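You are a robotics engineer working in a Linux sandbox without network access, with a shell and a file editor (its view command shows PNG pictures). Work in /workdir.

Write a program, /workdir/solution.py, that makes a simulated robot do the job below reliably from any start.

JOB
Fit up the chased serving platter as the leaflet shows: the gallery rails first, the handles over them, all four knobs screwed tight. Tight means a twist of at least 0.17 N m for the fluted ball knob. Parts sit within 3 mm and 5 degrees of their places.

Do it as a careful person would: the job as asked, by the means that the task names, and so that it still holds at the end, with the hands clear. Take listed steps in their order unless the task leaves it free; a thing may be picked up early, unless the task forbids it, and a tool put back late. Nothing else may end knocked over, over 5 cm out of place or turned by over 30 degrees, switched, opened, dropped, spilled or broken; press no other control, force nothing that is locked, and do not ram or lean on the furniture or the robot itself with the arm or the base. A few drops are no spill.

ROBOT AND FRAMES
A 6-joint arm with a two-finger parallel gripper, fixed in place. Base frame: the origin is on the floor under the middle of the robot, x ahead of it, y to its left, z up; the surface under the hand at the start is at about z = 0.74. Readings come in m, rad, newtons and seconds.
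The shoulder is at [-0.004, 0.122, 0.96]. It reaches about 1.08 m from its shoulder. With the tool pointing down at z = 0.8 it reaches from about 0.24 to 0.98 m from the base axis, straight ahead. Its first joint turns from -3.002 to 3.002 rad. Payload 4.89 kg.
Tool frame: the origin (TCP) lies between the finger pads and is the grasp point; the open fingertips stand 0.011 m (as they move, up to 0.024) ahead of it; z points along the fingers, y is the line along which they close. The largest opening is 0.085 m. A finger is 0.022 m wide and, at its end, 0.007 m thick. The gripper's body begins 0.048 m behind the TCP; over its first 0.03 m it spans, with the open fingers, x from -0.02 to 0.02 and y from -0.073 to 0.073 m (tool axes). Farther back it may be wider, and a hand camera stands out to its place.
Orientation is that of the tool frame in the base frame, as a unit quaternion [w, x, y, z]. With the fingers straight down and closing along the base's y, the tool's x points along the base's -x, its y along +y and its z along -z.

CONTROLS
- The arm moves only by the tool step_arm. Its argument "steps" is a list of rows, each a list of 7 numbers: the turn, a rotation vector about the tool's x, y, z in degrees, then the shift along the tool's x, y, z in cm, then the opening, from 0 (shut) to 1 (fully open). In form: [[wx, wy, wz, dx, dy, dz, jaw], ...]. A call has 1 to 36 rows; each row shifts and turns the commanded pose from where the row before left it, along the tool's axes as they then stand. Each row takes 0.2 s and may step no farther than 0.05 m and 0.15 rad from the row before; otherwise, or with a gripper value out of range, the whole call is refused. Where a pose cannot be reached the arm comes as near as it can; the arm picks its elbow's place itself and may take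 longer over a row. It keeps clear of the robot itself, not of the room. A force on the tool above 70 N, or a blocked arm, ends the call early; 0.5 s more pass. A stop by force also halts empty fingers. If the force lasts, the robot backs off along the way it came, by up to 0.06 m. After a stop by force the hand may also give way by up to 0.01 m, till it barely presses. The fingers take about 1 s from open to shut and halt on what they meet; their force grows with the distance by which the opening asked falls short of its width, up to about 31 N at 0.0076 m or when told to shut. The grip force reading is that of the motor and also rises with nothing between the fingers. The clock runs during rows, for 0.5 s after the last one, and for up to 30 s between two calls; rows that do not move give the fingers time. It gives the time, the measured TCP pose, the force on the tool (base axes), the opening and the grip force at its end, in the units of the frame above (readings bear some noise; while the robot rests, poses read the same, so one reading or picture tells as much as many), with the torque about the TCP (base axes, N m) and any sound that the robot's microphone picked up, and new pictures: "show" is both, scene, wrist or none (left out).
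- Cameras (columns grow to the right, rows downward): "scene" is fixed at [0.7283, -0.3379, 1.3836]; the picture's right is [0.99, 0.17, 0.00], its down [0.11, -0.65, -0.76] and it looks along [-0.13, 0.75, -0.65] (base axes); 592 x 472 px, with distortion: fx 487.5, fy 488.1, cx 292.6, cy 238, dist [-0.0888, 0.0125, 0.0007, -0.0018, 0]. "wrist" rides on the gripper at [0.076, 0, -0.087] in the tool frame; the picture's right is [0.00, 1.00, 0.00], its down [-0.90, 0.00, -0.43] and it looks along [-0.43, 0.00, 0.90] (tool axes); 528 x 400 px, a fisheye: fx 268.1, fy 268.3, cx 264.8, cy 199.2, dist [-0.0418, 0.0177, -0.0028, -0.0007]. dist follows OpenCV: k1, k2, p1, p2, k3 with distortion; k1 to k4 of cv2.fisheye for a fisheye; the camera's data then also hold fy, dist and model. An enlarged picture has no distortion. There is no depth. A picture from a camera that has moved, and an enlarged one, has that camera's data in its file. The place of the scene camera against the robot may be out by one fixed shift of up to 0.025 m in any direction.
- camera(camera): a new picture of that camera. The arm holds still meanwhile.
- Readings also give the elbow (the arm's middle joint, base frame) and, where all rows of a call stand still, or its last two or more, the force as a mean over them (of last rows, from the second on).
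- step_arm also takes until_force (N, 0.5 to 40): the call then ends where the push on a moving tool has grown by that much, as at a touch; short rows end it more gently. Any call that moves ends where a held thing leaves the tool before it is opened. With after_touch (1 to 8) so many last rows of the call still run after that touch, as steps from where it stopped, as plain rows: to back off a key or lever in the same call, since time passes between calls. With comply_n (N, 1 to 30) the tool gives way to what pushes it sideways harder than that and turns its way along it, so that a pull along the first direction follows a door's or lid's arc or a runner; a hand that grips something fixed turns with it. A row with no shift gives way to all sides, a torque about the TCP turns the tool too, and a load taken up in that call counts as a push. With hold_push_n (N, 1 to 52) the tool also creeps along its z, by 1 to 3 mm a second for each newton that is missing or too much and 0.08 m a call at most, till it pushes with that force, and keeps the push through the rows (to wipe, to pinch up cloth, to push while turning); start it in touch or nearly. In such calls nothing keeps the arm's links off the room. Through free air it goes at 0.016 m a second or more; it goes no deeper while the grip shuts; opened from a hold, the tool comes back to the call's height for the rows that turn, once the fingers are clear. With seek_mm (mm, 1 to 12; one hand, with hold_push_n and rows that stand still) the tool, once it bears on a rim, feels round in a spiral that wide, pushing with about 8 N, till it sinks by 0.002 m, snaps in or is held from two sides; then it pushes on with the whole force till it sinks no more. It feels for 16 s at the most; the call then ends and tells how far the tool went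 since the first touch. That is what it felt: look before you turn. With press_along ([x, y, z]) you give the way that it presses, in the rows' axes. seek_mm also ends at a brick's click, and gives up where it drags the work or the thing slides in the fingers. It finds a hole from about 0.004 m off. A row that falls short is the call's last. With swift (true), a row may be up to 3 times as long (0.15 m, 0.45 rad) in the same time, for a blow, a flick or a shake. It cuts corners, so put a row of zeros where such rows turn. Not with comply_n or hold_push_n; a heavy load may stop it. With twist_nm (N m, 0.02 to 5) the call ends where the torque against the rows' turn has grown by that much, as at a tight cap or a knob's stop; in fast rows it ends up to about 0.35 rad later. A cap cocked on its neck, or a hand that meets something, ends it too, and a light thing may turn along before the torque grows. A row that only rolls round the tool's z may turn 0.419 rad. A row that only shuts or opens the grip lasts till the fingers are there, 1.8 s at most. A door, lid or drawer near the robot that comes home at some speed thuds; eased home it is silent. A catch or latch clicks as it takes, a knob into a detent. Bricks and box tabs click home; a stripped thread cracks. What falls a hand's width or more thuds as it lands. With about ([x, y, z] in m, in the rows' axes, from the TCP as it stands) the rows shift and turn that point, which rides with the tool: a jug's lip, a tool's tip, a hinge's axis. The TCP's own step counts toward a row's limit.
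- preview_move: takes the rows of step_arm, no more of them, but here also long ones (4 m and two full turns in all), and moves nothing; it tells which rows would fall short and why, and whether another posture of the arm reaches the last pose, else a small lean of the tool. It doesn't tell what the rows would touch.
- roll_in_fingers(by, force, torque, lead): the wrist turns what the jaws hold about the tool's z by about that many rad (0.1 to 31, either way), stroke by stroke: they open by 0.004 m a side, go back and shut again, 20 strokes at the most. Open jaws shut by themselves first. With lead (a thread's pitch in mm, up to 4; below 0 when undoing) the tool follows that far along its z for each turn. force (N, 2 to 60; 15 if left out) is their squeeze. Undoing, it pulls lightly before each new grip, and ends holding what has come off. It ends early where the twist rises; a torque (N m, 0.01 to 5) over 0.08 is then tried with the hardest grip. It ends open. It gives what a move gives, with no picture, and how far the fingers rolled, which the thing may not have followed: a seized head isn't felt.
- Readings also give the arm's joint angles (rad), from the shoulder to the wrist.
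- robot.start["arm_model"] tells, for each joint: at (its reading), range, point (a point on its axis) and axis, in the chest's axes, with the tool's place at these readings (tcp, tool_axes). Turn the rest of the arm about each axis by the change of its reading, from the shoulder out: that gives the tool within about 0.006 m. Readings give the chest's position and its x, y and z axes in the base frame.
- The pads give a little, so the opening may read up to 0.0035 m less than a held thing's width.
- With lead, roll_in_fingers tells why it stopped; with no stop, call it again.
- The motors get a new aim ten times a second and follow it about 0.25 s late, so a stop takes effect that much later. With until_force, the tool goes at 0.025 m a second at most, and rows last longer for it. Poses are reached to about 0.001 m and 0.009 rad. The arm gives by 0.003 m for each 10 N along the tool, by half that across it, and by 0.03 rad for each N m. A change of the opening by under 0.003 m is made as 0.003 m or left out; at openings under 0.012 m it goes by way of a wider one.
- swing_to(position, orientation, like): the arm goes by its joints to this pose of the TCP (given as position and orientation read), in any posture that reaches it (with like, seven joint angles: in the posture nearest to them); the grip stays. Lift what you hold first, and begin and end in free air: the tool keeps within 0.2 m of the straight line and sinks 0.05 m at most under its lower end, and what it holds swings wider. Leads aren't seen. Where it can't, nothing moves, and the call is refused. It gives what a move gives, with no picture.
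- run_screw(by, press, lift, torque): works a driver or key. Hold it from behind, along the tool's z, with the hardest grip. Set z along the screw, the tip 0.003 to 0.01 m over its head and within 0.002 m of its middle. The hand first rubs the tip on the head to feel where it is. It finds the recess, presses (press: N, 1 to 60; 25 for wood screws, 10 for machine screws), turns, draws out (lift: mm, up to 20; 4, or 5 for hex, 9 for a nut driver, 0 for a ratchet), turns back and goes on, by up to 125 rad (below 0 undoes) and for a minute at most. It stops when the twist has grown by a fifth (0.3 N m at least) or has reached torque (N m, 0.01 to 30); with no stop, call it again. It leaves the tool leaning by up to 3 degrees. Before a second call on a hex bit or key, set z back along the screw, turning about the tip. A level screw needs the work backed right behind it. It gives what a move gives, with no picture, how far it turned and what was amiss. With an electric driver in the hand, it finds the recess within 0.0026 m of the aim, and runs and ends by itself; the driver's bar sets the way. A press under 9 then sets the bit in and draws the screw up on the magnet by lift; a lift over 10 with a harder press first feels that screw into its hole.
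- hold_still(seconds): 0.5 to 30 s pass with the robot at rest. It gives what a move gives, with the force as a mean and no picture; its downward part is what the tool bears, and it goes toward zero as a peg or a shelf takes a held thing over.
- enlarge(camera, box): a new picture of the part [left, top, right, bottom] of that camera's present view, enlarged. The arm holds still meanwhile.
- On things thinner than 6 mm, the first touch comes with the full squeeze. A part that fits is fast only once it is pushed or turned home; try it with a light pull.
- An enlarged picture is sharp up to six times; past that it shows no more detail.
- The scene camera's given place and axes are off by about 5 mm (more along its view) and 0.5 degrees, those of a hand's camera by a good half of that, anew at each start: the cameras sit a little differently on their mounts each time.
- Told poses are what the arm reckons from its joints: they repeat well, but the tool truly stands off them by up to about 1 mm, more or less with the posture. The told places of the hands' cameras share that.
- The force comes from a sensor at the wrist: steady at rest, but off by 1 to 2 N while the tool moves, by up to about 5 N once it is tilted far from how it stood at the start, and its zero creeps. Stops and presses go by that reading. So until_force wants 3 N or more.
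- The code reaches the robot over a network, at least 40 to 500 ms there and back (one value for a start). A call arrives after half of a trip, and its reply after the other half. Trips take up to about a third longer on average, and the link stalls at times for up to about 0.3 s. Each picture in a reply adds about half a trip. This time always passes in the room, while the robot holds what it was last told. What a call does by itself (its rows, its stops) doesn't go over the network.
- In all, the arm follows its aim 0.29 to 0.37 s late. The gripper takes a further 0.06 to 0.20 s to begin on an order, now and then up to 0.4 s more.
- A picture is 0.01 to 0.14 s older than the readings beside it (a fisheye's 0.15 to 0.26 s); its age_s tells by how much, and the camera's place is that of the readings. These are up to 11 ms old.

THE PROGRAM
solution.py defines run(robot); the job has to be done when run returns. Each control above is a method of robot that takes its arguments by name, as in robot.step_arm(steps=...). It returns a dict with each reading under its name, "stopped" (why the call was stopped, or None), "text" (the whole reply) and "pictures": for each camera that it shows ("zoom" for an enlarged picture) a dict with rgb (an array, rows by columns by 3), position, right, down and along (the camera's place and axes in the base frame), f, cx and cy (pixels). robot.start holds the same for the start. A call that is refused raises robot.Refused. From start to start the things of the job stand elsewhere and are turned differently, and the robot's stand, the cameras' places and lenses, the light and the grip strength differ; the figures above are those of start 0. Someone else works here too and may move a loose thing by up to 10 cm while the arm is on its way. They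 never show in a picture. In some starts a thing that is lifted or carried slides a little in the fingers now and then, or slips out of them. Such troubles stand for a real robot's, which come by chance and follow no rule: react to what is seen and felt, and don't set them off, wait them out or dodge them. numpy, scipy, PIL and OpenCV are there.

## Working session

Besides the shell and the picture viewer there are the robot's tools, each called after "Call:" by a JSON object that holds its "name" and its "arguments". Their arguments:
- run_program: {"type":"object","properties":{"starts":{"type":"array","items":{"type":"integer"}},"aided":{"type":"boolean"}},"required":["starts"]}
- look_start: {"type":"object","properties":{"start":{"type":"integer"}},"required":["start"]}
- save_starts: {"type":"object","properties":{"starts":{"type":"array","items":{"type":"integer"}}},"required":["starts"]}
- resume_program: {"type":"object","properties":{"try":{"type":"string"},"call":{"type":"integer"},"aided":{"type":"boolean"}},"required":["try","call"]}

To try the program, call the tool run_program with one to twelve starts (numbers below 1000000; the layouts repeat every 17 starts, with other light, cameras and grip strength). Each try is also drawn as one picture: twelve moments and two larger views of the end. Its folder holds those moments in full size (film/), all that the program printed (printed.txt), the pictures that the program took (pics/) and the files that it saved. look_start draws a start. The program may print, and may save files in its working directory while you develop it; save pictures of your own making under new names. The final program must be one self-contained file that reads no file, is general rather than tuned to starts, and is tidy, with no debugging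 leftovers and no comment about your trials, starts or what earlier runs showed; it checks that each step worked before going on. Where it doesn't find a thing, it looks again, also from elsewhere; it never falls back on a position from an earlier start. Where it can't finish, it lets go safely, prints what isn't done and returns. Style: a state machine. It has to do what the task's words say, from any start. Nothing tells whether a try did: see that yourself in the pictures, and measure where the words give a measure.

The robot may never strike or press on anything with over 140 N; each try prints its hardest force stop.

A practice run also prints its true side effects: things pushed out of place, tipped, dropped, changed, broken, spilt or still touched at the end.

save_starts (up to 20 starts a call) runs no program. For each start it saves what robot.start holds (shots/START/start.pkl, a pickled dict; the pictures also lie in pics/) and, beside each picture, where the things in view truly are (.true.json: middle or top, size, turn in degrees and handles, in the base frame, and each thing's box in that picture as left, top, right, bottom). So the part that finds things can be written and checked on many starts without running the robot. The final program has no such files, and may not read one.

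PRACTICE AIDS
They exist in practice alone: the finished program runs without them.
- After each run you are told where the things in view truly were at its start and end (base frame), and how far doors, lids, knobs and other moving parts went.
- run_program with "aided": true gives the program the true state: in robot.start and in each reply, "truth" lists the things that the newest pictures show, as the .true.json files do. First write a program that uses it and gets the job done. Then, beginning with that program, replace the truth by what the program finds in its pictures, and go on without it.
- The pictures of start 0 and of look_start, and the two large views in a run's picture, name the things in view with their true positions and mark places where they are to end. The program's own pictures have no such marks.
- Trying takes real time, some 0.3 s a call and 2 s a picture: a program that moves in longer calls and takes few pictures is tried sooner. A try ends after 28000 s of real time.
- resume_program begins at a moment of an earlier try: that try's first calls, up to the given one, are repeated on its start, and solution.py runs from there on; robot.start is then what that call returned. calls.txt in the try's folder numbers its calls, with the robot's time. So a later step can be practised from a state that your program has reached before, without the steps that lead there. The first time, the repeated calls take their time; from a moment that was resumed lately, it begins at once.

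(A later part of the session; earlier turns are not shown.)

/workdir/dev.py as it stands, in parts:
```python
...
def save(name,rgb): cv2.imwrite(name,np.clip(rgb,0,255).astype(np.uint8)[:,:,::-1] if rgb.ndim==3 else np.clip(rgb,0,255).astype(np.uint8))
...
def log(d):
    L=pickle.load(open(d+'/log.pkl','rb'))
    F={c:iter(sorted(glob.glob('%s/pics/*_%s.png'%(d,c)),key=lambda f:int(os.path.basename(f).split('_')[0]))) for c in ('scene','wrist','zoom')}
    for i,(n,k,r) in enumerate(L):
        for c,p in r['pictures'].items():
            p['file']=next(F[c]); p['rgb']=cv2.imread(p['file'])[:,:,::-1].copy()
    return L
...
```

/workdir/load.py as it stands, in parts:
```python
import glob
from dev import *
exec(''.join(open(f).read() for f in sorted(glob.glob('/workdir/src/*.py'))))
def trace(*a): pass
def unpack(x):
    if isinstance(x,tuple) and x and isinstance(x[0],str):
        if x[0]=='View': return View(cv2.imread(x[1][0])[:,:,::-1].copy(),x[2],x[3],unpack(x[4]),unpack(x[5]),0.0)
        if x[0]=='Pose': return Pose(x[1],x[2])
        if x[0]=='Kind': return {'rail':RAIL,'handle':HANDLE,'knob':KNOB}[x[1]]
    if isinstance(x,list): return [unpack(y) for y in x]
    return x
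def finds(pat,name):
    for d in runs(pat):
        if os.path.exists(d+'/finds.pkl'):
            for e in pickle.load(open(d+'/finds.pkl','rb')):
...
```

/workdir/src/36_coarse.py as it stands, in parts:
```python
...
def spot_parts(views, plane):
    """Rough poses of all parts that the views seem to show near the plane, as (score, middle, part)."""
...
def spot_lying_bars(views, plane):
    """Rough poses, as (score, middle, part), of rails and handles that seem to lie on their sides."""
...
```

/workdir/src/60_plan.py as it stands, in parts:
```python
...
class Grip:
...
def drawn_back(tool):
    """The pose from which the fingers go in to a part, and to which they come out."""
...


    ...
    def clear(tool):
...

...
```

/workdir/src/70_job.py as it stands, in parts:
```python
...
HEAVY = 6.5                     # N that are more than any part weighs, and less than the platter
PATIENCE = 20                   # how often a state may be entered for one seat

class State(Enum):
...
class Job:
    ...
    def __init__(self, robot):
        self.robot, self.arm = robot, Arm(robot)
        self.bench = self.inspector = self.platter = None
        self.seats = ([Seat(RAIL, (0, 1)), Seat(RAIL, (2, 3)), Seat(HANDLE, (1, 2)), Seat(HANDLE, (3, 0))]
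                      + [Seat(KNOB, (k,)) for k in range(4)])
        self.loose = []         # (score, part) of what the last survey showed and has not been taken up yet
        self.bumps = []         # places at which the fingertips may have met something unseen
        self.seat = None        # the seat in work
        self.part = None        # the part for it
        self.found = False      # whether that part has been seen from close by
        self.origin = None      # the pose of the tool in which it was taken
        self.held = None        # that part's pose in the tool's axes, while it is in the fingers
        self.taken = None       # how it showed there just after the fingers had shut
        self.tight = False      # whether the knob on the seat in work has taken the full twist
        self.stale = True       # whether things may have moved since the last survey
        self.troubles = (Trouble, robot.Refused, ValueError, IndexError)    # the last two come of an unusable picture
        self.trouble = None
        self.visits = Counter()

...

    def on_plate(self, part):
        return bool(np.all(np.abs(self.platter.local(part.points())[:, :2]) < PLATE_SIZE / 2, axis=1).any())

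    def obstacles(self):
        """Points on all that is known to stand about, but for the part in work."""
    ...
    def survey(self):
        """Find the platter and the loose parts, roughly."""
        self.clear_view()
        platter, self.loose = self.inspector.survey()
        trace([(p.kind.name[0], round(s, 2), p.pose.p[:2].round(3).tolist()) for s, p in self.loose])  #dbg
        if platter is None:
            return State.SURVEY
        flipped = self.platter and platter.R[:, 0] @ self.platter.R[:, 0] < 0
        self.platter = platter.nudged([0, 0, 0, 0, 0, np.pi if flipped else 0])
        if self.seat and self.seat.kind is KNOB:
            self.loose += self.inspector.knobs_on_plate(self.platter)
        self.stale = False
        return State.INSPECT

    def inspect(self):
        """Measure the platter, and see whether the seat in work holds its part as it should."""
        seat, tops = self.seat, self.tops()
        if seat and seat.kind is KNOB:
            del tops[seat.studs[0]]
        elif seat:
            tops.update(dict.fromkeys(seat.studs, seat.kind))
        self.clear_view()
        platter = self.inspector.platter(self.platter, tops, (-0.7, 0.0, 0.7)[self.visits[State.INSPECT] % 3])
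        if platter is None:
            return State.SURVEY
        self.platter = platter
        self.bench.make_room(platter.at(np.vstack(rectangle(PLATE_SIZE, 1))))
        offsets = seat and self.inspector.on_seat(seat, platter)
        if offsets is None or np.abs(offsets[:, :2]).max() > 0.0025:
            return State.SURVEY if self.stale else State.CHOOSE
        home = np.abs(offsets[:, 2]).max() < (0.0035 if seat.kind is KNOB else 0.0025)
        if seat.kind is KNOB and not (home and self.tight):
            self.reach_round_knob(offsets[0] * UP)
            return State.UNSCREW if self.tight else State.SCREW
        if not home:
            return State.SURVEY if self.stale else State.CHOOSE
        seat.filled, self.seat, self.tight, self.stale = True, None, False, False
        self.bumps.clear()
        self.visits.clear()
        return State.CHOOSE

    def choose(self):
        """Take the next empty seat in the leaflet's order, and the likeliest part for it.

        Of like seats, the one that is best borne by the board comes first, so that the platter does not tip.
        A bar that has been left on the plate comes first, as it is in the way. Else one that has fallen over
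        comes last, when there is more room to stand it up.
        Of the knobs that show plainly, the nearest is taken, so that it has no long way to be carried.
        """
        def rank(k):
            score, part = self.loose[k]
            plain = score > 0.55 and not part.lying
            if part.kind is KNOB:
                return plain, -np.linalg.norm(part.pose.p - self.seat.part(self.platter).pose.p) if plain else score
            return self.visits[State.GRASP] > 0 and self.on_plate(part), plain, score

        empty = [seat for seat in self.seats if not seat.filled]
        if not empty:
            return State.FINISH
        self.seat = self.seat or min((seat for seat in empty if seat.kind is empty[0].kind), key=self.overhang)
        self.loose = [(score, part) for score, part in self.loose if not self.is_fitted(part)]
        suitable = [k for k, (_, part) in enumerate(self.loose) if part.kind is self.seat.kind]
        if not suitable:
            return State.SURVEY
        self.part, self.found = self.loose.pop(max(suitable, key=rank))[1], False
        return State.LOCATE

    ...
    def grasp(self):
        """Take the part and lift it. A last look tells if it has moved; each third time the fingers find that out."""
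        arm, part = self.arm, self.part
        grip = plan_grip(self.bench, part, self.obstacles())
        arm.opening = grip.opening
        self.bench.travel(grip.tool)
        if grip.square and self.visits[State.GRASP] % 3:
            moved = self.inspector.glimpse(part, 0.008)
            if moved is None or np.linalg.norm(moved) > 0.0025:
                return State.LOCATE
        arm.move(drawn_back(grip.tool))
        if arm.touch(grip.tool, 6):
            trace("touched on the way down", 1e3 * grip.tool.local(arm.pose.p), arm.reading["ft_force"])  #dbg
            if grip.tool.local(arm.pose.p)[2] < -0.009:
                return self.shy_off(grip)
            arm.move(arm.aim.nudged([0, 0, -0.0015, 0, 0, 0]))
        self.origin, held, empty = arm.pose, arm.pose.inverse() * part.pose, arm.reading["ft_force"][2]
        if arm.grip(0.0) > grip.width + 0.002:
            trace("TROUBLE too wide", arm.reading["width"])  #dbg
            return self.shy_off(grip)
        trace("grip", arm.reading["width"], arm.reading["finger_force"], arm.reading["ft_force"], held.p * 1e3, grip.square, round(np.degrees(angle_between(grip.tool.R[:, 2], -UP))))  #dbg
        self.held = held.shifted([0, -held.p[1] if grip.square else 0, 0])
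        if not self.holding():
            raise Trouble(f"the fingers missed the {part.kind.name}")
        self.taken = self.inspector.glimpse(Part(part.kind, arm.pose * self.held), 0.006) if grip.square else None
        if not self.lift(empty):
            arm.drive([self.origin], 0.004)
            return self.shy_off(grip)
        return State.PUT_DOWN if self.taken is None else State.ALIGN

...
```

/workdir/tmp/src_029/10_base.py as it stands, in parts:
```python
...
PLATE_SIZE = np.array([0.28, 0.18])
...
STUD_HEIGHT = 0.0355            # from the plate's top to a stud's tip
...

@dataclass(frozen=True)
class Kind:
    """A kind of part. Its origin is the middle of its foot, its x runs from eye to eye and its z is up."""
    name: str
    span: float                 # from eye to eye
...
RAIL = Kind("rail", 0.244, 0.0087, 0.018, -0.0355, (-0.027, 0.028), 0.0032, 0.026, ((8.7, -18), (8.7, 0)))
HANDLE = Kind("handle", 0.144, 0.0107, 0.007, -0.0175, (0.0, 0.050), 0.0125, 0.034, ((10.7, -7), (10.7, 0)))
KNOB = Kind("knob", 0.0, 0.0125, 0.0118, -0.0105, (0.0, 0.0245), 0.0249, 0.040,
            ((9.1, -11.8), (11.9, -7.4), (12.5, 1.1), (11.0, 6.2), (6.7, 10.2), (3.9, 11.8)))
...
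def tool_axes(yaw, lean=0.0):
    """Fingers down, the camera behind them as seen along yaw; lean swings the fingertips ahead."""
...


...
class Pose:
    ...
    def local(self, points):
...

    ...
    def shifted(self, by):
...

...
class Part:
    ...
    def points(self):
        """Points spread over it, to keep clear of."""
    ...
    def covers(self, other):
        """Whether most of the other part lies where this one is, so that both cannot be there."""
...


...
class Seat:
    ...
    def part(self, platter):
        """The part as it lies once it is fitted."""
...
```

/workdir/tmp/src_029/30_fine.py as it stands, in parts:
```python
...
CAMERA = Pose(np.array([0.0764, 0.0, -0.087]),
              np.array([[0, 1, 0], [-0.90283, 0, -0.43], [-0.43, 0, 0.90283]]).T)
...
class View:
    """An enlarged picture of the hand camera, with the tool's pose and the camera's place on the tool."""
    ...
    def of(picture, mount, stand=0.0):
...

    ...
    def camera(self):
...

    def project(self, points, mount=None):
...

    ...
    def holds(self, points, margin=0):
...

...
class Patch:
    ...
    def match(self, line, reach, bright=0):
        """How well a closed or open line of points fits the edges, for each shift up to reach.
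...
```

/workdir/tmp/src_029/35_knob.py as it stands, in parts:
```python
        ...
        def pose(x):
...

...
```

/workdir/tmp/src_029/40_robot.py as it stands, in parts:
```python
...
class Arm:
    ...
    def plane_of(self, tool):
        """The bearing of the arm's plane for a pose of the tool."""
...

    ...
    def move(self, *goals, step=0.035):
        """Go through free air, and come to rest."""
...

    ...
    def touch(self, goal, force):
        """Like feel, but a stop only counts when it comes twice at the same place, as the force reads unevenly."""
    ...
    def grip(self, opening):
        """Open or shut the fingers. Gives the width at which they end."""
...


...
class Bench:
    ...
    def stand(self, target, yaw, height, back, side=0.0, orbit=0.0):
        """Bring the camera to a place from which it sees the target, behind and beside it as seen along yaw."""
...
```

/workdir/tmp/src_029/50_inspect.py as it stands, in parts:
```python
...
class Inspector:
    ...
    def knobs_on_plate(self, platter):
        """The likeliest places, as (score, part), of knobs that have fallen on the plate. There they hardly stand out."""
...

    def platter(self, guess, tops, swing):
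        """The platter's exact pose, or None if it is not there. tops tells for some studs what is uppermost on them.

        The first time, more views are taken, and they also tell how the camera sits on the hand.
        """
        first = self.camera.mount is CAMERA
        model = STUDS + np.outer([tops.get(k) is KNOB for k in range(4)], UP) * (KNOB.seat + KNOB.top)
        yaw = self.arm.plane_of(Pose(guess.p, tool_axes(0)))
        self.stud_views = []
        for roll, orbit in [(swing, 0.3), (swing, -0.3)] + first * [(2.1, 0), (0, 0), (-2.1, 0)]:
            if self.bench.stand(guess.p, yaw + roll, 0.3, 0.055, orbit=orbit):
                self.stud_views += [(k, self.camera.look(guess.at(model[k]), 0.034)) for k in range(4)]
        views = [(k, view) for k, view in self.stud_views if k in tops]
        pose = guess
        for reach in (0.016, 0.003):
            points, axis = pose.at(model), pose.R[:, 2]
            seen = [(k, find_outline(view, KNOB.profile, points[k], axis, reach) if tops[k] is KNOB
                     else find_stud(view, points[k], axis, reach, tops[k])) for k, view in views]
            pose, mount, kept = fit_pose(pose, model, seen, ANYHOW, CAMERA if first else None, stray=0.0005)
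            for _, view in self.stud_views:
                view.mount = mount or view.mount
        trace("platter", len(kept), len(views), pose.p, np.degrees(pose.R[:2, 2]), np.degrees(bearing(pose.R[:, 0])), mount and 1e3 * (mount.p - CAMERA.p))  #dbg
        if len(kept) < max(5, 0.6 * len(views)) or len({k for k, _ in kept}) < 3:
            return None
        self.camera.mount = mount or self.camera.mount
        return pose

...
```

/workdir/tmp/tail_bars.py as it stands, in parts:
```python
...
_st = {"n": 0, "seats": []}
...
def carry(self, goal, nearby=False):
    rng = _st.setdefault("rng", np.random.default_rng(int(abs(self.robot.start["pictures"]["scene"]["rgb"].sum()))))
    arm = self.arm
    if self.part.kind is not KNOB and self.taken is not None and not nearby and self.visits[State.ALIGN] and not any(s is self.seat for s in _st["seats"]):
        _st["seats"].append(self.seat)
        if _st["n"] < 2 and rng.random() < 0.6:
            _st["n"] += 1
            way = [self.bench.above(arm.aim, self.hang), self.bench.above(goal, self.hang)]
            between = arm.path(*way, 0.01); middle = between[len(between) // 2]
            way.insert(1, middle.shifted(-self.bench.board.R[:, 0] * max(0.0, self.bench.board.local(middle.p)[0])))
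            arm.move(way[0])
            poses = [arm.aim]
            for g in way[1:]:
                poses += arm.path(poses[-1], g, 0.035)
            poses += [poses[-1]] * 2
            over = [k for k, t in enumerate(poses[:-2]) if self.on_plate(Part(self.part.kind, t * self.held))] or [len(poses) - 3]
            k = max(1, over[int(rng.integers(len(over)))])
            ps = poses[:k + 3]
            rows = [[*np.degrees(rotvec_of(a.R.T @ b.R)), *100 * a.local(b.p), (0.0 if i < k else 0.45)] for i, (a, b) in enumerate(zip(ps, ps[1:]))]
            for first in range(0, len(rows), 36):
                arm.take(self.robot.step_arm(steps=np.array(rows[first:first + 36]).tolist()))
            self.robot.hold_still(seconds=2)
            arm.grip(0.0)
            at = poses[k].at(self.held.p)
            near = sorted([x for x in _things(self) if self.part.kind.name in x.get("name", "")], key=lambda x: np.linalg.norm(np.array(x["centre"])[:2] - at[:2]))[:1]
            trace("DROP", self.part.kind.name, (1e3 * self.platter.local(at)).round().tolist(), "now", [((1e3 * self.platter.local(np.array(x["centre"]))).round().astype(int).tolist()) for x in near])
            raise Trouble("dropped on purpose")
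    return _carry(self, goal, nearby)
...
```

```bash
cd /workdir; df -h . | tail -1; grep -v -E "^(==|\[|  |entry|check|roll [0-9]|first|on seat|platter|lift)" runs/032_start616/trace.txt | sed -E 's/ +/ /g' | cut -c1-170 | awk '/DROP handle/{p=1} p' | head -40
```

```text
/dev/vda        252G  8.1G   74G  10% /
DROP handle [-6.0, -21.0, 46.0] now [[3, -22, 1]]
TROUBLE dropped on purpose [0.6563 0.4981 0.8939]
handle 2 [None, (0.85, 0.01), None, (0.84, 0.01)] [0.6773 0.4571 0.761 ] [-1.54 2.39 7.99]
handle 2 [None, (0.85, 0.01), None, (0.84, 0.01)] [0.6773 0.4571 0.761 ] [-1.54 2.39 7.99]
handle 2 [None, (0.85, 0.01), None, (0.84, 0.01)] [0.6832 0.4451 0.7614] [-4.74 1.58 8.35]
handle 2 [None, (0.85, 0.01), None, (0.85, 0.01)] [0.6832 0.4451 0.7614] [-4.74 1.58 8.35]
handle 2 [None, (0.83, 0.01), None, (0.89, 0.02)] [0.6508 0.3571 0.761 ] [ 2. -0.46 8.02]
handle 3 [(0.6, 0.09), (0.84, 0.01), (0.61, 0.06), (0.9, 0.02)] [0.6522 0.3576 0.7812] [ 3.45 0.04 28.18]
glimpse (0.8, [-0.58, -0.38], np.float64(3.1)) 0.034
grip 0.0 17.7 [-0.5, 0.4, 0.5] [ 0.51 1.15 49.99] True 13
TROUBLE the fingers missed the handle [0.6462 0.3676 0.8302]
handle 2 [None, (0.85, 0.01), None, (0.84, 0.01)] [0.6774 0.4569 0.7614] [-1.56 2.49 8.37]
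handle 2 [None, (0.85, 0.01), None, (0.85, 0.01)] [0.6774 0.4569 0.7614] [-1.56 2.49 8.37]
handle 2 [None, (0.86, 0.01), None, (0.85, 0.01)] [0.6833 0.4448 0.7614] [-4.66 1.71 8.38]
handle 2 [None, (0.86, 0.01), None, (0.86, 0.01)] [0.6833 0.4448 0.7614] [-4.66 1.71 8.38]
handle 2 [None, (0.84, 0.01), None, (0.89, 0.02)] [0.6506 0.3571 0.7614] [ 1.63 -0.25 8.36]
handle 3 [(0.62, 0.08), (0.85, 0.01), (0.6, 0.06), (0.9, 0.02)] [0.6522 0.3576 0.7811] [ 3.26 0.26 28.15]
grip 0.0 17.5 [-0.6, 0.8, 0.7] [ 0.14 -0.83 49.32] True 12
TROUBLE the fingers missed the handle [0.6474 0.3672 0.8293]
handle 2 [None, (0.85, 0.01), None, (0.84, 0.01)] [0.6772 0.4571 0.761 ] [-1.82 2.25 7.96]
handle 2 [None, (0.85, 0.01), None, (0.84, 0.01)] [0.6772 0.4571 0.761 ] [-1.82 2.25 7.96]
handle 2 [None, (0.85, 0.01), None, (0.85, 0.01)] [0.6833 0.4445 0.7615] [-4.81 1.65 8.51]
handle 2 [None, (0.86, 0.01), None, (0.86, 0.01)] [0.6833 0.4445 0.7615] [-4.81 1.65 8.51]
handle 2 [None, (0.84, 0.01), None, (0.89, 0.02)] [0.6507 0.3573 0.7614] [ 1.75 -0.09 8.4 ]
handle 3 [(0.61, 0.09), (0.85, 0.01), (0.61, 0.06), (0.9, 0.02)] [0.6524 0.3578 0.781 ] [ 3.42 0.41 28.04]
glimpse (0.8, [-0.43, -0.65], np.float64(3.9)) 0.0344
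grip 0.0 16.6 [-0.3, 1.4, 0.4] [ 1. -0.57 49.28] True 12
TROUBLE the fingers missed the handle [0.6482 0.3664 0.8293]
handle 2 [None, (0.85, 0.01), None, (0.85, 0.01)] [0.6772 0.4572 0.7615] [-1.85 2.36 8.46]
handle 2 [None, (0.85, 0.01), None, (0.86, 0.01)] [0.6772 0.4572 0.7615] [-1.85 2.36 8.46]
handle 2 [None, (0.85, 0.01), None, (0.85, 0.01)] [0.6832 0.4447 0.761 ] [-4.71 1.63 8.01]
handle 2 [None, (0.85, 0.01), None, (0.86, 0.01)] [0.6832 0.4447 0.761 ] [-4.71 1.63 8.01]
handle 2 [None, (0.83, 0.01), None, (0.89, 0.02)] [0.6507 0.3572 0.7612] [ 2.16 -0.19 8.2 ]
handle 3 [(0.61, 0.08), (0.83, 0.01), (0.6, 0.06), (0.91, 0.02)] [0.6522 0.3576 0.7812] [ 3.62 0.26 28.17]
glimpse (0.79, [-0.39, -0.43], np.float64(2.9)) 0.0336
grip 0.0 17.5 [-0.7, 1.2, 0.3] [ 0.18 0.4 50.32] True 13
TROUBLE the fingers missed the handle [0.6465 0.3668 0.8296]
handle 2 [None, (0.84, 0.01), None, (0.83, 0.01)] [0.6772 0.4572 0.7612] [-1.8 2.77 8.21]
handle 2 [None, (0.85, 0.01), None, (0.83, 0.01)] [0.6772 0.4572 0.7612] [-1.8 2.77 8.21]
handle 2 [None, (0.86, 0.01), None, (0.84, 0.01)] [0.6833 0.4447 0.7613] [-5.28 1.77 8.33]
```

Call:
{"name": "save_starts", "arguments": {"starts": [2020,2021,2022,2023,2024,2025,2026,2027,2028,2029,2030,2031,2032,2033,2034,2035,2036,2037,2038,2039]}}

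```text
shots/2020: start.pkl, pics/000_scene.true.json, pics/000_wrist.true.json
shots/2021: start.pkl, pics/000_scene.true.json, pics/000_wrist.true.json
shots/2022: start.pkl, pics/000_scene.true.json, pics/000_wrist.true.json
shots/2023: start.pkl, pics/000_scene.true.json, pics/000_wrist.true.json
shots/2024: start.pkl, pics/000_scene.true.json, pics/000_wrist.true.json
shots/2025: start.pkl, pics/000_scene.true.json, pics/000_wrist.true.json
shots/2026: start.pkl, pics/000_scene.true.json, pics/000_wrist.true.json
shots/2027: start.pkl, pics/000_scene.true.json, pics/000_wrist.true.json
shots/2028: start.pkl, pics/000_scene.true.json, pics/000_wrist.true.json
shots/2029: start.pkl, pics/000_scene.true.json, pics/000_wrist.true.json
shots/2030: start.pkl, pics/000_scene.true.json, pics/000_wrist.true.json
shots/2031: start.pkl, pics/000_scene.true.json, pics/000_wrist.true.json
shots/2032: start.pkl, pics/000_scene.true.json, pics/000_wrist.true.json
shots/2033: start.pkl, pics/000_scene.true.json, pics/000_wrist.true.json
shots/2034: start.pkl, pics/000_scene.true.json, pics/000_wrist.true.json
shots/2035: start.pkl, pics/000_scene.true.json, pics/000_wrist.true.json
shots/2036: start.pkl, pics/000_scene.true.json, pics/000_wrist.true.json
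shots/2037: start.pkl, pics/000_scene.true.json, pics/000_wrist.true.json
shots/2038: start.pkl, pics/000_scene.true.json, pics/000_wrist.true.json
shots/2039: start.pkl, pics/000_scene.true.json, pics/000_wrist.true.json
```

Call:
{"name": "save_starts", "arguments": {"starts": [2040,2041,2042,2043,2044,2045,2046,2047,2048,2049,2050,2051,2052,2053,2054,2055,2056,2057,2058,2059]}}

```text
shots/2040: start.pkl, pics/000_scene.true.json, pics/000_wrist.true.json
shots/2041: start.pkl, pics/000_scene.true.json, pics/000_wrist.true.json
shots/2042: start.pkl, pics/000_scene.true.json, pics/000_wrist.true.json
shots/2043: start.pkl, pics/000_scene.true.json, pics/000_wrist.true.json
shots/2044: start.pkl, pics/000_scene.true.json, pics/000_wrist.true.json
shots/2045: start.pkl, pics/000_scene.true.json, pics/000_wrist.true.json
shots/2046: start.pkl, pics/000_scene.true.json, pics/000_wrist.true.json
shots/2047: start.pkl, pics/000_scene.true.json, pics/000_wrist.true.json
shots/2048: start.pkl, pics/000_scene.true.json, pics/000_wrist.true.json
shots/2049: start.pkl, pics/000_scene.true.json, pics/000_wrist.true.json
shots/2050: start.pkl, pics/000_scene.true.json, pics/000_wrist.true.json
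shots/2051: start.pkl, pics/000_scene.true.json, pics/000_wrist.true.json
shots/2052: start.pkl, pics/000_scene.true.json, pics/000_wrist.true.json
shots/2053: start.pkl, pics/000_scene.true.json, pics/000_wrist.true.json
shots/2054: start.pkl, pics/000_scene.true.json, pics/000_wrist.true.json
shots/2055: start.pkl, pics/000_scene.true.json, pics/000_wrist.true.json
shots/2056: start.pkl, pics/000_scene.true.json, pics/000_wrist.true.json
shots/2057: start.pkl, pics/000_scene.true.json, pics/000_wrist.true.json
shots/2058: start.pkl, pics/000_scene.true.json, pics/000_wrist.true.json
shots/2059: start.pkl, pics/000_scene.true.json, pics/000_wrist.true.json
```

Call:
{"name": "save_starts", "arguments": {"starts": [2060,2061,2062,2063,2064,2065,2066,2067,2068,2069,2070,2071,2072,2073,2074,2075,2076,2077,2078,2079]}}

```text
shots/2060: start.pkl, pics/000_scene.true.json, pics/000_wrist.true.json
shots/2061: start.pkl, pics/000_scene.true.json, pics/000_wrist.true.json
shots/2062: start.pkl, pics/000_scene.true.json, pics/000_wrist.true.json
shots/2063: start.pkl, pics/000_scene.true.json, pics/000_wrist.true.json
shots/2064: start.pkl, pics/000_scene.true.json, pics/000_wrist.true.json
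shots/2065: start.pkl, pics/000_scene.true.json, pics/000_wrist.true.json
shots/2066: start.pkl, pics/000_scene.true.json, pics/000_wrist.true.json
shots/2067: start.pkl, pics/000_scene.true.json, pics/000_wrist.true.json
shots/2068: start.pkl, pics/000_scene.true.json, pics/000_wrist.true.json
shots/2069: start.pkl, pics/000_scene.true.json, pics/000_wrist.true.json
shots/2070: start.pkl, pics/000_scene.true.json, pics/000_wrist.true.json
shots/2071: start.pkl, pics/000_scene.true.json, pics/000_wrist.true.json
shots/2072: start.pkl, pics/000_scene.true.json, pics/000_wrist.true.json
shots/2073: start.pkl, pics/000_scene.true.json, pics/000_wrist.true.json
shots/2074: start.pkl, pics/000_scene.true.json, pics/000_wrist.true.json
shots/2075: start.pkl, pics/000_scene.true.json, pics/000_wrist.true.json
shots/2076: start.pkl, pics/000_scene.true.json, pics/000_wrist.true.json
shots/2077: start.pkl, pics/000_scene.true.json, pics/000_wrist.true.json
shots/2078: start.pkl, pics/000_scene.true.json, pics/000_wrist.true.json
shots/2079: start.pkl, pics/000_scene.true.json, pics/000_wrist.true.json
```

Call:
{"name": "save_starts", "arguments": {"starts": [2080,2081,2082,2083,2084,2085,2086,2087,2088,2089,2090,2091,2092,2093,2094,2095,2096,2097,2098,2099]}}

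```text
shots/2080: start.pkl, pics/000_scene.true.json, pics/000_wrist.true.json
shots/2081: start.pkl, pics/000_scene.true.json, pics/000_wrist.true.json
shots/2082: start.pkl, pics/000_scene.true.json, pics/000_wrist.true.json
shots/2083: start.pkl, pics/000_scene.true.json, pics/000_wrist.true.json
shots/2084: start.pkl, pics/000_scene.true.json, pics/000_wrist.true.json
shots/2085: start.pkl, pics/000_scene.true.json, pics/000_wrist.true.json
shots/2086: start.pkl, pics/000_scene.true.json, pics/000_wrist.true.json
shots/2087: start.pkl, pics/000_scene.true.json, pics/000_wrist.true.json
shots/2088: start.pkl, pics/000_scene.true.json, pics/000_wrist.true.json
shots/2089: start.pkl, pics/000_scene.true.json, pics/000_wrist.true.json
shots/2090: start.pkl, pics/000_scene.true.json, pics/000_wrist.true.json
shots/2091: start.pkl, pics/000_scene.true.json, pics/000_wrist.true.json
shots/2092: start.pkl, pics/000_scene.true.json, pics/000_wrist.true.json
shots/2093: start.pkl, pics/000_scene.true.json, pics/000_wrist.true.json
shots/2094: start.pkl, pics/000_scene.true.json, pics/000_wrist.true.json
shots/2095: start.pkl, pics/000_scene.true.json, pics/000_wrist.true.json
shots/2096: start.pkl, pics/000_scene.true.json, pics/000_wrist.true.json
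shots/2097: start.pkl, pics/000_scene.true.json, pics/000_wrist.true.json
shots/2098: start.pkl, pics/000_scene.true.json, pics/000_wrist.true.json
shots/2099: start.pkl, pics/000_scene.true.json, pics/000_wrist.true.json
```

```bash
cd /workdir; python3 t37.py | cut -c1-150; python3 - <<'E'
from PIL import Image
import glob
a=[Image.open(sorted(glob.glob(f'runs/032_start{s}/film/*'))[-1]).convert('RGB') for s in (616,620)]
print([sorted(glob.glob(f'runs/032_start{s}/film/*'))[-3:] for s in (616,)])
a=[Image.open(f'runs/032_start{s}/film.png').convert('RGB').crop((640,600,1280,1000)) for s in (616,620)]
M=Image.new('RGB',(1280,400)); M.paste(a[0],(0,0)); M.paste(a[1],(640,0)); M.save('tmp/m.png')
E
```

```text
165 time 1.6802645880363647
0 10 [ 0.643  0.301 42.838] (0.639, 0.293, -47.0) new 25.0 1.2 old 21.0 0.8 score [0.19 0.24] [] []
1 10 [ 0.573  0.339 43.144] (0.583, 0.338, -47.0) new 36.0 0.1 old 31.0 0.5 score [0.18 0.21] [528] [528]
2 9 [ 0.651  0.272 46.637] (0.654, 0.266, -43.0) new 21.0 0.4 old 21.0 0.8 score [0.18 0.21] [] []
3 9 [ 0.668  0.354 43.299] (0.659, 0.35, -47.0) new 19.0 0.7 old 16.0 0.4 score [0.17 0.2 ] [] []
4 9 [ 0.638  0.422 43.363] (0.65, 0.415, -47.0) new 36.0 1.4 old 38.0 1.2 score [0.17 0.21] [616, 2095] [616, 2095]
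5 9 [ 0.548  0.323 45.444] (0.553, 0.312, -44.0) new 29.0 0.6 old 232.0 5.0 score [0.15 0.19] [2028, 2062] []
6 9 [ 0.6    0.288 47.121] (0.608, 0.279, -43.0) new 30.0 0.9 old 29.0 0.4 score [0.18 0.22] [] [6]
7 10 [ 0.577  0.398 49.102] (0.578, 0.405, -41.0) new 32.0 0.9 old 31.0 0.8 score [0.19 0.21] [2030, 2081] [2030, 2081]
8 10 [  0.532  -0.309 -49.045] (0.529, -0.32, -139.0) new 32.0 1.0 old 31.0 0.7 score [0.19 0.22] [8] [8]
9 9 [ 0.605  0.485 43.122] (0.597, 0.482, -47.0) new 25.0 0.9 old 25.0 1.0 score [0.17 0.19] [] []
10 10 [ 0.537  0.383 46.877] (0.545, 0.386, -43.0) new 34.0 0.9 old 30.0 48.4 score [0.19 0.23] [605, 2033] [605]
11 11 [ 0.642  0.498 41.987] (0.646, 0.5, -48.0) new 22.0 1.0 old 22.0 0.7 score [0.18 0.19] [] []
12 10 [ 0.554  0.466 44.832] (0.558, 0.46, -45.0) new 30.0 0.2 old 33.0 0.3 score [0.17 0.22] [522] []
13 10 [ 0.486  0.347 46.791] (0.483, 0.348, -43.0) new 36.0 0.8 old 36.0 0.9 score [0.18 0.22] [2053] [2053]
14 10 [ 0.571  0.489 42.367] (0.574, 0.487, -48.0) new 26.0 0.6 old 99.0 0.8 score [0.17 0.22] [2071] []
15 10 [ 0.61   0.248 41.52 ] (0.611, 0.248, -48.0) new 37.0 0.5 old 38.0 0.6 score [0.17 0.2 ] [2038, 2055] [2055]
16 10 [ 0.604  0.481 46.736] (0.605, 0.474, -43.0) new 21.0 0.7 old 24.0 0.5 score [0.17 0.22] [] []
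[['runs/032_start616/film/09_1012s.png', 'runs/032_start616/film/10_1214s.png', 'runs/032_start616/film/11_1357s.png']]
```

View /workdir/tmp/m.png

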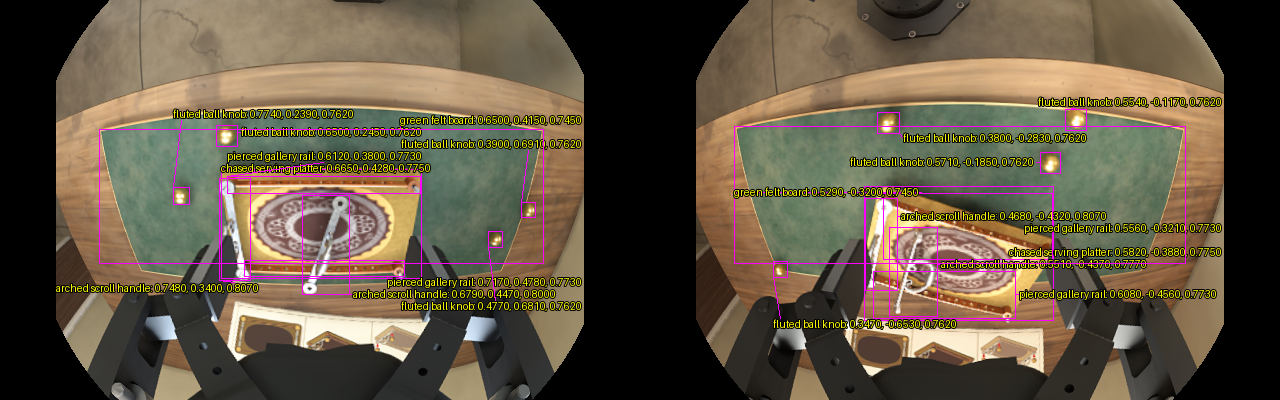

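```bash
cd /workdir; grep -v -E "^(  |entry|check|roll [0-9]|first|on seat|platter|lift)" runs/032_start620/trace.txt | sed -E 's/ +/ /g' | cut -c1-330 | awk '/DROP handle/{p=1} p' | head -32; grep -n -A3 "DROP handle" runs/032_start616/trace.txt | tail -3;  cat src/35_knob.py | sed -n 1,45p; cat replay.py | head -40
```

```text
DROP handle [-87.0, -50.0, 45.0] now [[-46, -34, -23]]
TROUBLE dropped on purpose [ 0.5181 -0.4647 0.8944]
== RECOVER 215.4 144
== SURVEY 219.4 147
[('r', 0.45, [0.56, -0.337]), ('h', 0.71, [0.726, -0.15]), ('k', 0.83, [0.571, -0.185]), ('k', 0.81, [0.347, -0.653]), ('k', 0.79, [0.381, -0.283]), ('k', 0.78, [0.555, -0.118]), ('r', 0.47, [0.621, -0.472]), ('r', 0.47, [0.557, -0.323])]
== INSPECT 263.2 179
== CHOOSE 302.6 191
== LOCATE 302.6 191
handle 4 [(0.92, 0.0), (0.9, 0.01), (0.87, 0.02), (0.9, 0.02)] [ 0.7261 -0.1496 0.7512] [ 0.46 0.06 -1.85]
== GRASP 311.6 199
glimpse (0.9, [0.46, 0.63], np.float64(-0.8)) 0.0336
grip 0.0124 25.7 [0.4, 0.6, 0.3] [ 0.54 -0.25 50.05] True 0
glimpse (0.88, [0.31, 0.07], np.float64(-0.8)) 0.0124
== ALIGN 327.2 207
glimpse (0.82, [0.32, -0.08], np.float64(-1.8)) 0.0124
== SLIP_ON 336.9 214
slip False 0.4627 [-0.1, 0.2, -0.4] [-0.02, -0.06, -0.01]
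== INSPECT 342.9 217
== CHOOSE 352.1 229
== SURVEY 352.1 229
[('h', 0.45, [0.474, -0.438]), ('k', 0.81, [0.38, -0.284]), ('k', 0.79, [0.572, -0.186]), ('k', 0.79, [0.347, -0.654]), ('k', 0.77, [0.554, -0.118]), ('r', 0.47, [0.561, -0.32]), ('r', 0.43, [0.616, -0.473]), ('h', 0.54, [0.534, -0.448])]
== INSPECT 380.0 247
== CHOOSE 416.5 259
== LOCATE 416.5 259
handle 0 [None, None, None, None] [ 0.5369 -0.4463 0.7565] [0. 0. 0.]
handle 0 [None, None, None, None] [ 0.5369 -0.4463 0.7565] [0. 0. 0.]
lying handle 0 [None, None] [ 0.5336 -0.4476 0.7604] [ 0.93 0.36 -0.11] [0. 0. 0.]
== CHOOSE 424.9 269
== SURVEY 424.9 269
[('h', 0.48, [0.469, -0.436]), ('h', 0.48, [0.463, -0.429]), ('h', 0.48, [0.476, -0.443]), ('h', 0.48, [0.467, -0.451]), ('h', 0.42, [0.473, -0.42]), ('k', 0.83, [0.571, -0.184]), ('k', 0.81, [0.347, -0.653]), ('k', 0.79, [0.381, -0.283]), ('k', 0.78, [0.555, -0.118]), ('r', 0.48, [0.623, -0.472]), ('r', 0.47, [0.556, -0.323])]
== INSPECT 468.8 301
== CHOOSE 508.0 313
90-TROUBLE dropped on purpose [0.6563 0.4981 0.8939]
91-== RECOVER 401.1 250
92-== SURVEY 405.6 253


def outline(profile, feature, axis, eye, count=72):
    """The outline, as seen from eye, of a round thing: a knob, the end of a bar or a handle's crown."""
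    sides = frame(np.cross(feature - eye, ASKEW), feature - eye)
    ways = circle(Pose(np.zeros(3), sides), 1.0, 96)
    along = ways @ axis
    across = ways - along[:, None] * axis
    radii, heights = np.divide(profile, 1000).T
    ring = np.argmax(np.outer(along, heights) + np.outer(np.linalg.norm(across, axis=1), radii), axis=1)
    corners = heights[ring, None] * axis + radii[ring, None] * unit(across + 1e-9)
    corners = np.vstack([corners, corners[:1]])
    run = np.append(0, np.cumsum(np.linalg.norm(np.diff(corners @ sides[:, :2], axis=0), axis=1)))
    stops = np.arange(count) * run[-1] / count
    return feature + np.column_stack([np.interp(stops, run, c) for c in corners.T])


def arch_lines(pose, eye):
    """The lines that the arch of a lying handle shows, as seen from eye."""
    legs = [pose.at(ARCH[:15]), pose.at(ARCH[-15:])]
    return [leg + side * unit(np.cross(np.gradient(leg, axis=0), leg - eye)) for leg in legs for side in (-0.0035, 0.0035)]


def facing_patch(view, middle, half, step):
    return Patch(view, Pose(middle, frame(view.camera.R[:, 0], view.camera.p - middle)), half, step, VIVID, crisp=0.7)


def find_outline(view, profile, guess, axis, reach):
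    """A round thing whose axis is known, by its outline in one view, or None."""
    patch = facing_patch(view, guess, reach + 0.02, 0.0002)
    score, point = patch.peaks(patch.match(outline(profile, guess, axis, view.camera.p), reach))[0]
    return Sighting(view, point, score) if score > 0.25 else None


def find_crown(view, pose, reach):
    """The crown of a handle that lies on its side at about this pose, or None."""
    crown, eye = pose.at(CROWN), view.camera.p
    patch = facing_patch(view, crown, reach + 0.045, 0.0004)
    scores = sum(maximum_filter(patch.match(line, reach), 5) for line in arch_lines(pose, eye)) / 8
    score, point = patch.peaks(scores + patch.match(outline(CROWN_PROFILE, crown, pose.R[:, 0], eye), reach) / 2)[0]
    return Sighting(view, point, score) if score > 0.35 else None


def meet(origins, rays, guess):
    """The point nearest to all rays; along a lone ray, the one nearest to guess."""
"""replay.py DIR : replays a try with its own solution.py and saves the arguments of the finders to DIR/finds.pkl"""
import sys,os,types
from dev import *
def replay(d,names=('find_stud','find_rim','find_eye','spot_knob','find_knob','spot_parts')):
    L=log(d); src=open(d+'/solution.py').read().split('import pickle, traceback')[0]
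    m=types.ModuleType('sol'); sys.modules['sol']=m; G=m.__dict__; exec(src,G)
    G['trace']=lambda *a:None; G['LIMIT']=int(open(d+'/solution.py').read().split('LIMIT=')[-1].split()[0])
    files={id(p['rgb']):(p['file'],i) for i,(n,k,r) in enumerate(L) for p in r['pictures'].values()}
    class R:
        start=L[0][2]; log=[0]
        class Refused(Exception): pass
        def __getattr__(s,n):
            def f(**k):
                e=L[len(s.log)]; s.log.append(0); assert e[0]==n,(len(s.log),n,e[0]); return e[2]
            return f
    def pack(x):
        t=type(x).__name__
        if t=='View': return ('View',files[id(x.rgb)],x.f,x.centre,pack(x.tool),pack(x.mount))
        if t=='Pose': return ('Pose',x.p,x.R)
        if t=='Kind': return ('Kind',x.name)
        if t=='list': return [pack(y) for y in x]
        return x
    out=[]
    def wrap(n):
        f=G[n]
        def g(*a):
            r=f(*a); fr=sys._getframe(1)
            while fr.f_code.co_name.startswith('<'): fr=fr.f_back
            out.append((n,fr.f_code.co_name,len(R.log),[pack(x) for x in a],(r.point,r.score) if type(r).__name__=='Sighting' else r if n=='find_knob' else None)); return r
        G[n]=g
    for n in names: wrap(n)
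    try: G['run'](R())
    except (AssertionError,IndexError) as e: print(d,'diverged',e)
    pickle.dump(out,open(d+'/finds.pkl','wb')); print(d,len(out))
if __name__=='__main__': replay(sys.argv[1])
```

```bash
cd /workdir; python3 - <<'E'
from load import *
from PIL import Image
ims=[]
for d,a,b in (('runs/032_start620',259,269),('runs/032_start616',0,0)):
    L=log(d)
    if not b:
        T=open(d+'/trace.txt').read().splitlines(); i=[k for k,l in enumerate(T) if l.startswith('DROP handle')][0]
        loc=[int(l.split()[-1]) for l in T[i:] if l.startswith('== LOCATE')]; a,b=loc[0],loc[0]+9
        print([l for l in T[i:] if l.startswith('[')][0])
    ims+=[r['pictures']['zoom']['rgb'] for n,k,r in L[a:b] if n=='enlarge'][:6]
print([i.shape for i in ims])
M=Image.new('RGB',(6*260,520))
for k,i in enumerate(ims): M.paste(Image.fromarray(i).resize((260,260)),(k%6*260,k//6*260))
M.save('tmp/m.png')
E
```

```text
[('h', 0.48, [0.679, 0.455]), ('h', 0.43, [0.688, 0.443]), ('k', 0.82, [0.65, 0.246]), ('k', 0.82, [0.477, 0.682]), ('k', 0.8, [0.775, 0.24]), ('k', 0.78, [0.39, 0.692]), ('r', 0.47, [0.612, 0.381]), ('r', 0.46, [0.736, 0.491])]
[(528, 528, 3), (528, 528, 3), (528, 528, 3), (528, 528, 3), (528, 528, 3), (528, 528, 3), (528, 528, 3), (528, 528, 3), (528, 528, 3), (528, 528, 3)]
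```

View /workdir/tmp/m.png

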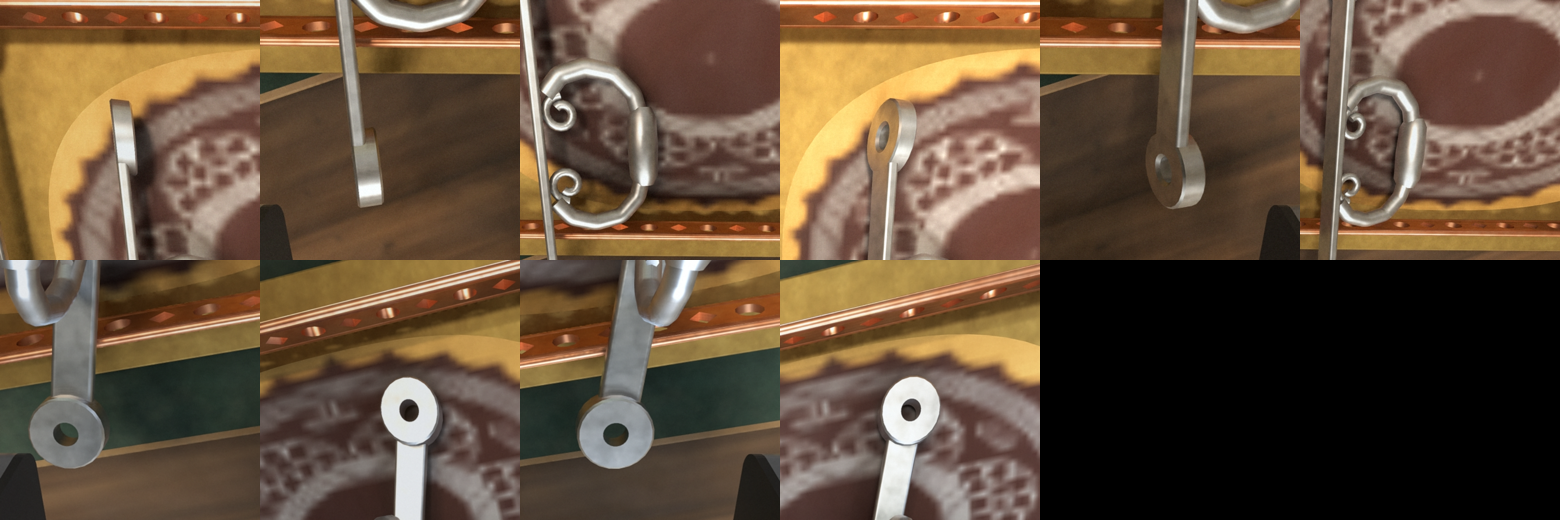

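```bash
cd /workdir; cat > t38.py <<'E'
import load
from load import *
import re
load.trace=lambda *a: print('   ',*[x.round(3) if isinstance(x,np.ndarray) else x for x in a])
for d,kind,true in (('runs/032_start620',HANDLE,(0.551,-0.437)),('runs/032_start616',HANDLE,(0.679,0.447))):
    L=log(d); T=open(d+'/trace.txt').read().splitlines(); i=[k for k,l in enumerate(T) if l.startswith('DROP handle')][0]
    ev=[(l.split()[1],int(l.split()[-1])) for l in T[i:] if l.startswith('==')]
    sv=[(a[1],b[1]) for a,b in zip(ev,ev[1:]) if a[0]=='SURVEY'][:3]
    for a,b in sv:
        views=[View.of(r['pictures']['zoom'],CAMERA) for n,k,r in L[a:b] if n=='enlarge']
        P=np.array([*true,0.776]); 
        vs=[v for v in views if v.holds(P,90)]
        for v in vs:
          for h in (0.776,0.784):
            plane=Pose(np.array([*true,h]),np.eye(3))
            f=spot_parts([v],plane)+spot_lying_bars([v],plane)
            print(d,a,h,v.project(P).round(),[(round(s,2),p.lying,round(1e3*np.linalg.norm(m[:2]-true))) for s,m,p in f if p.kind is kind])
E
python3 t38.py
```

```text
runs/032_start620 147 0.776 [197. 355.] [(0.56, True, 28)]
runs/032_start620 147 0.784 [197. 355.] [(0.62, True, 27)]
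runs/032_start620 229 0.776 [367. 262.] [(0.56, True, 28)]
runs/032_start620 229 0.784 [367. 262.] [(0.54, True, 30)]
runs/032_start620 269 0.776 [193. 356.] [(0.51, False, 90), (0.55, True, 28)]
runs/032_start620 269 0.784 [193. 356.] [(0.46, False, 88), (0.61, True, 27)]
runs/032_start616 299 0.776 [266. 274.] [(0.61, False, 8), (0.46, False, 93), (0.46, False, 128)]
runs/032_start616 299 0.784 [266. 274.] [(0.62, False, 8), (0.48, False, 91), (0.46, False, 125)]
```

```bash
cd /workdir; python3 - <<'E'
import glob,re,numpy as np
out=[]
for f in glob.glob('runs/0[23]*/trace.txt')+glob.glob('runs/01[6-9]*/trace.txt'):
    T=open(f).read().splitlines()
    for i,l in enumerate(T):
        m=re.match(r'(rail|handle) ([34]) (\[.*?\]) \[',l)
        if m:
            s=[x[0] if x else 0 for x in eval(m[3].replace('np.float64',''))]
            if len(s)<4: continue
            nxt=[x for x in T[i+1:i+8] if re.match('grip|pinch|TROUBLE|== (CHOOSE|SURVEY)',x)][:1]
            out.append((min(max(s[0],s[2]),max(s[1],s[3])),m[1],m[2],f.split('/')[1],nxt[0][:24] if nxt else ''))
out.sort(); print(len(out))
seen=set()
for o in out[:60]:
    if (o[3],o[1]) not in seen: print(o); seen.add((o[3],o[1]))
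E
```

```text
598
(0.6, 'handle', '4', '032_start612', 'grip 0.0124 28.3 [0.9, 0')
(0.61, 'handle', '3', '032_start616', 'grip 0.0 16.6 [-0.3, 1.4')
(0.63, 'rail', '3', '018_start165', 'pinch 3.1 0.018 [0.6, 0.')
(0.7, 'rail', '3', '020_start214', 'pinch 3.1 0.018 [-0.8, -')
(0.71, 'rail', '4', '017_start151', 'grip 0.0032 35.2 [-0.5, ')
(0.71, 'rail', '4', '032_start617', 'grip 0.003 19.4 [-0.2, -')
(0.73, 'rail', '4', '016_start105', 'grip 0.0032 35.5 [-0.1, ')
(0.75, 'handle', '3', '032_start623', 'grip 0.0125 29.7 [0.5, 0')
(0.75, 'rail', '4', '027_start503', 'grip 0.0032 24.4 [0.1, 0')
(0.76, 'rail', '4', '028_start520', 'grip 0.003 36.3 [1.1, 1.')
(0.77, 'rail', '4', '029_start520', 'grip 0.003 37.0 [0.6, 0.')
(0.78, 'rail', '3', '019_start214', 'TROUBLE the fingers miss')
(0.78, 'rail', '4', '017_start163', 'grip 0.0032 29.2 [-0.1, ')
(0.78, 'rail', '4', '021_start316', 'grip 0.0033 38.9 [-0.8, ')
(0.79, 'rail', '3', '021_start310', 'grip 0.0 17.8 [-0.1, -0.')
(0.79, 'rail', '4', '018_start197', 'grip 0.0032 25.7 [-0.1, ')
(0.79, 'rail', '4', '019_start231', 'grip 0.0032 21.3 [0.6, 0')
(0.8, 'handle', '4', '021_start308', 'grip 0.0125 35.4 [0.2, -')
(0.8, 'handle', '4', '028_start529', 'grip 0.0124 21.8 [0.0, -')
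(0.8, 'handle', '4', '032_start614', 'grip 0.012 36.6 [0.9, 0.')
(0.8, 'rail', '3', '019_start197', 'pinch 3.1 0.018 [0.0, -0')
(0.8, 'rail', '4', '016_start112', 'grip 0.0032 18.3 [-0.3, ')
(0.8, 'rail', '4', '016_start129', 'grip 0.0033 33.9 [-0.4, ')
(0.8, 'rail', '4', '016_start146', 'grip 0.0032 21.8 [-0.2, ')
(0.8, 'rail', '4', '017_start153', 'grip 0.0031 36.6 [-0.8, ')
(0.8, 'rail', '4', '017_start180', 'grip 0.0032 22.8 [0.2, -')
(0.8, 'rail', '4', '020_start197', 'grip 0.0032 26.1 [-0.1, ')
(0.8, 'rail', '4', '020_start248', 'grip 0.0032 22.2 [-0.3, ')
(0.8, 'rail', '4', '027_start507', 'grip 0.0032 20.1 [0.1, 0')
(0.81, 'rail', '3', '018_start214', 'grip 0.0032 33.2 [-0.5, ')
(0.81, 'rail', '4', '021_start303', 'grip 0.0032 22.7 [0.0, 0')
(0.81, 'rail', '4', '032_start618', 'grip 0.0032 33.1 [0.3, -')
(0.82, 'rail', '3', '018_start158', 'grip 0.0033 27.5 [-0.1, ')
```

```bash
cd /workdir; python3 - <<'E'
p='src/50_inspect.py'; s=open(p).read()
s=s.replace('''    def platter(self, guess, tops, swing):
''','''    def bars_on_plate(self, platter):
        """Rough poses, as (score, part), of rails and handles that have fallen on the plate, or across a rail on it."""
        plane = platter.shifted((0.02 - STUD_HEIGHT) * platter.R[:, 2])
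        yaw = self.arm.plane_of(Pose(plane.p, tool_axes(0))) + 0.7 * (self.surveys % 3 - 1)
        if not self.bench.stand(plane.p, yaw, 0.31, 0.06):
            return []
        views = [self.camera.look(plane.p, 0.19)]
        found = [(score, part) for score, _, part in spot_parts(views, plane) + spot_lying_bars(views, plane)
                 if part.kind is not KNOB and part.lies_on(platter)]
        trace("on plate", [(p.kind.name[0], round(s, 2), p.lying, p.pose.p[:2].round(3).tolist()) for s, p in found])  #dbg
        return found

    def platter(self, guess, tops, swing):
''')
open(p,'w').write(s)
p='src/10_base.py'; s=open(p).read()
s=s.replace('''

@dataclass
class Seat:''','''
    def lies_on(self, platter):
        """Whether any of it is over the platter's plate."""
        return bool(np.all(np.abs(platter.local(self.points())[:, :2]) < PLATE_SIZE / 2, axis=1).any())


@dataclass
class Seat:''')
open(p,'w').write(s)
p='src/70_job.py'; s=open(p).read()
s=s.replace('''    def on_plate(self, part):
        return bool(np.all(np.abs(self.platter.local(part.points())[:, :2]) < PLATE_SIZE / 2, axis=1).any())

''','')
s=s.replace('''        if self.seat and self.seat.kind is KNOB:
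            self.loose += self.inspector.knobs_on_plate(self.platter)
''','''        if self.seat:
            look = self.inspector.knobs_on_plate if self.seat.kind is KNOB else self.inspector.bars_on_plate
            self.loose += look(self.platter)
''')
s=s.replace('''        A bar that has been left on the plate comes first, as it is in the way. Else one that has fallen over
        comes last, when there is more room to stand it up.
''','''        A bar that has been left on the plate comes first, as it is in the way, unless it has twice been tried in vain.
        Else one that has fallen over comes last, when there is more room to stand it up.
''')
s=s.replace('''            return self.visits[State.GRASP] > 0 and self.on_plate(part), plain, score
''','''            in_the_way = bool(self.tried) and score > 0.5 and part.lies_on(self.platter)
            return -(sum(other.covers(part) for other in self.tried) // 2), in_the_way, plain, score
''')
s=s.replace('''        self.seat = None        # the seat in work
''','''        self.seat = None        # the seat in work
        self.tried = []         # the parts for which the fingers have reached for that seat, as they lay then
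''')
s=s.replace('''        self.bumps.clear()
        self.visits.clear()
''','''        self.bumps, self.tried, self.visits = [], [], Counter()
''')
s=s.replace('''        arm.move(drawn_back(grip.tool))
        if arm.touch(grip.tool, 6):''','''        self.tried.append(part)
        arm.move(drawn_back(grip.tool))
        if arm.touch(grip.tool, 6):''')
s=s.replace("PATIENCE = 20 ","PATIENCE = 30 ")
open(p,'w').write(s)
s=open('tmp/tail_bars.py').read()
s=s.replace("self.on_plate(Part(self.part.kind, t * self.held))","Part(self.part.kind, t * self.held).lies_on(self.platter)")
s=s.replace('if _st["n"] < 2 and rng.random() < 0.6:','if rng.random() < (0.15 if self.part.kind is RAIL else 1.0):')
open('tmp/tail_bars.py','w').write(s)
E
python3 build.py rec.py tmp/tail_bars.py
```

```text
1788 lines
```

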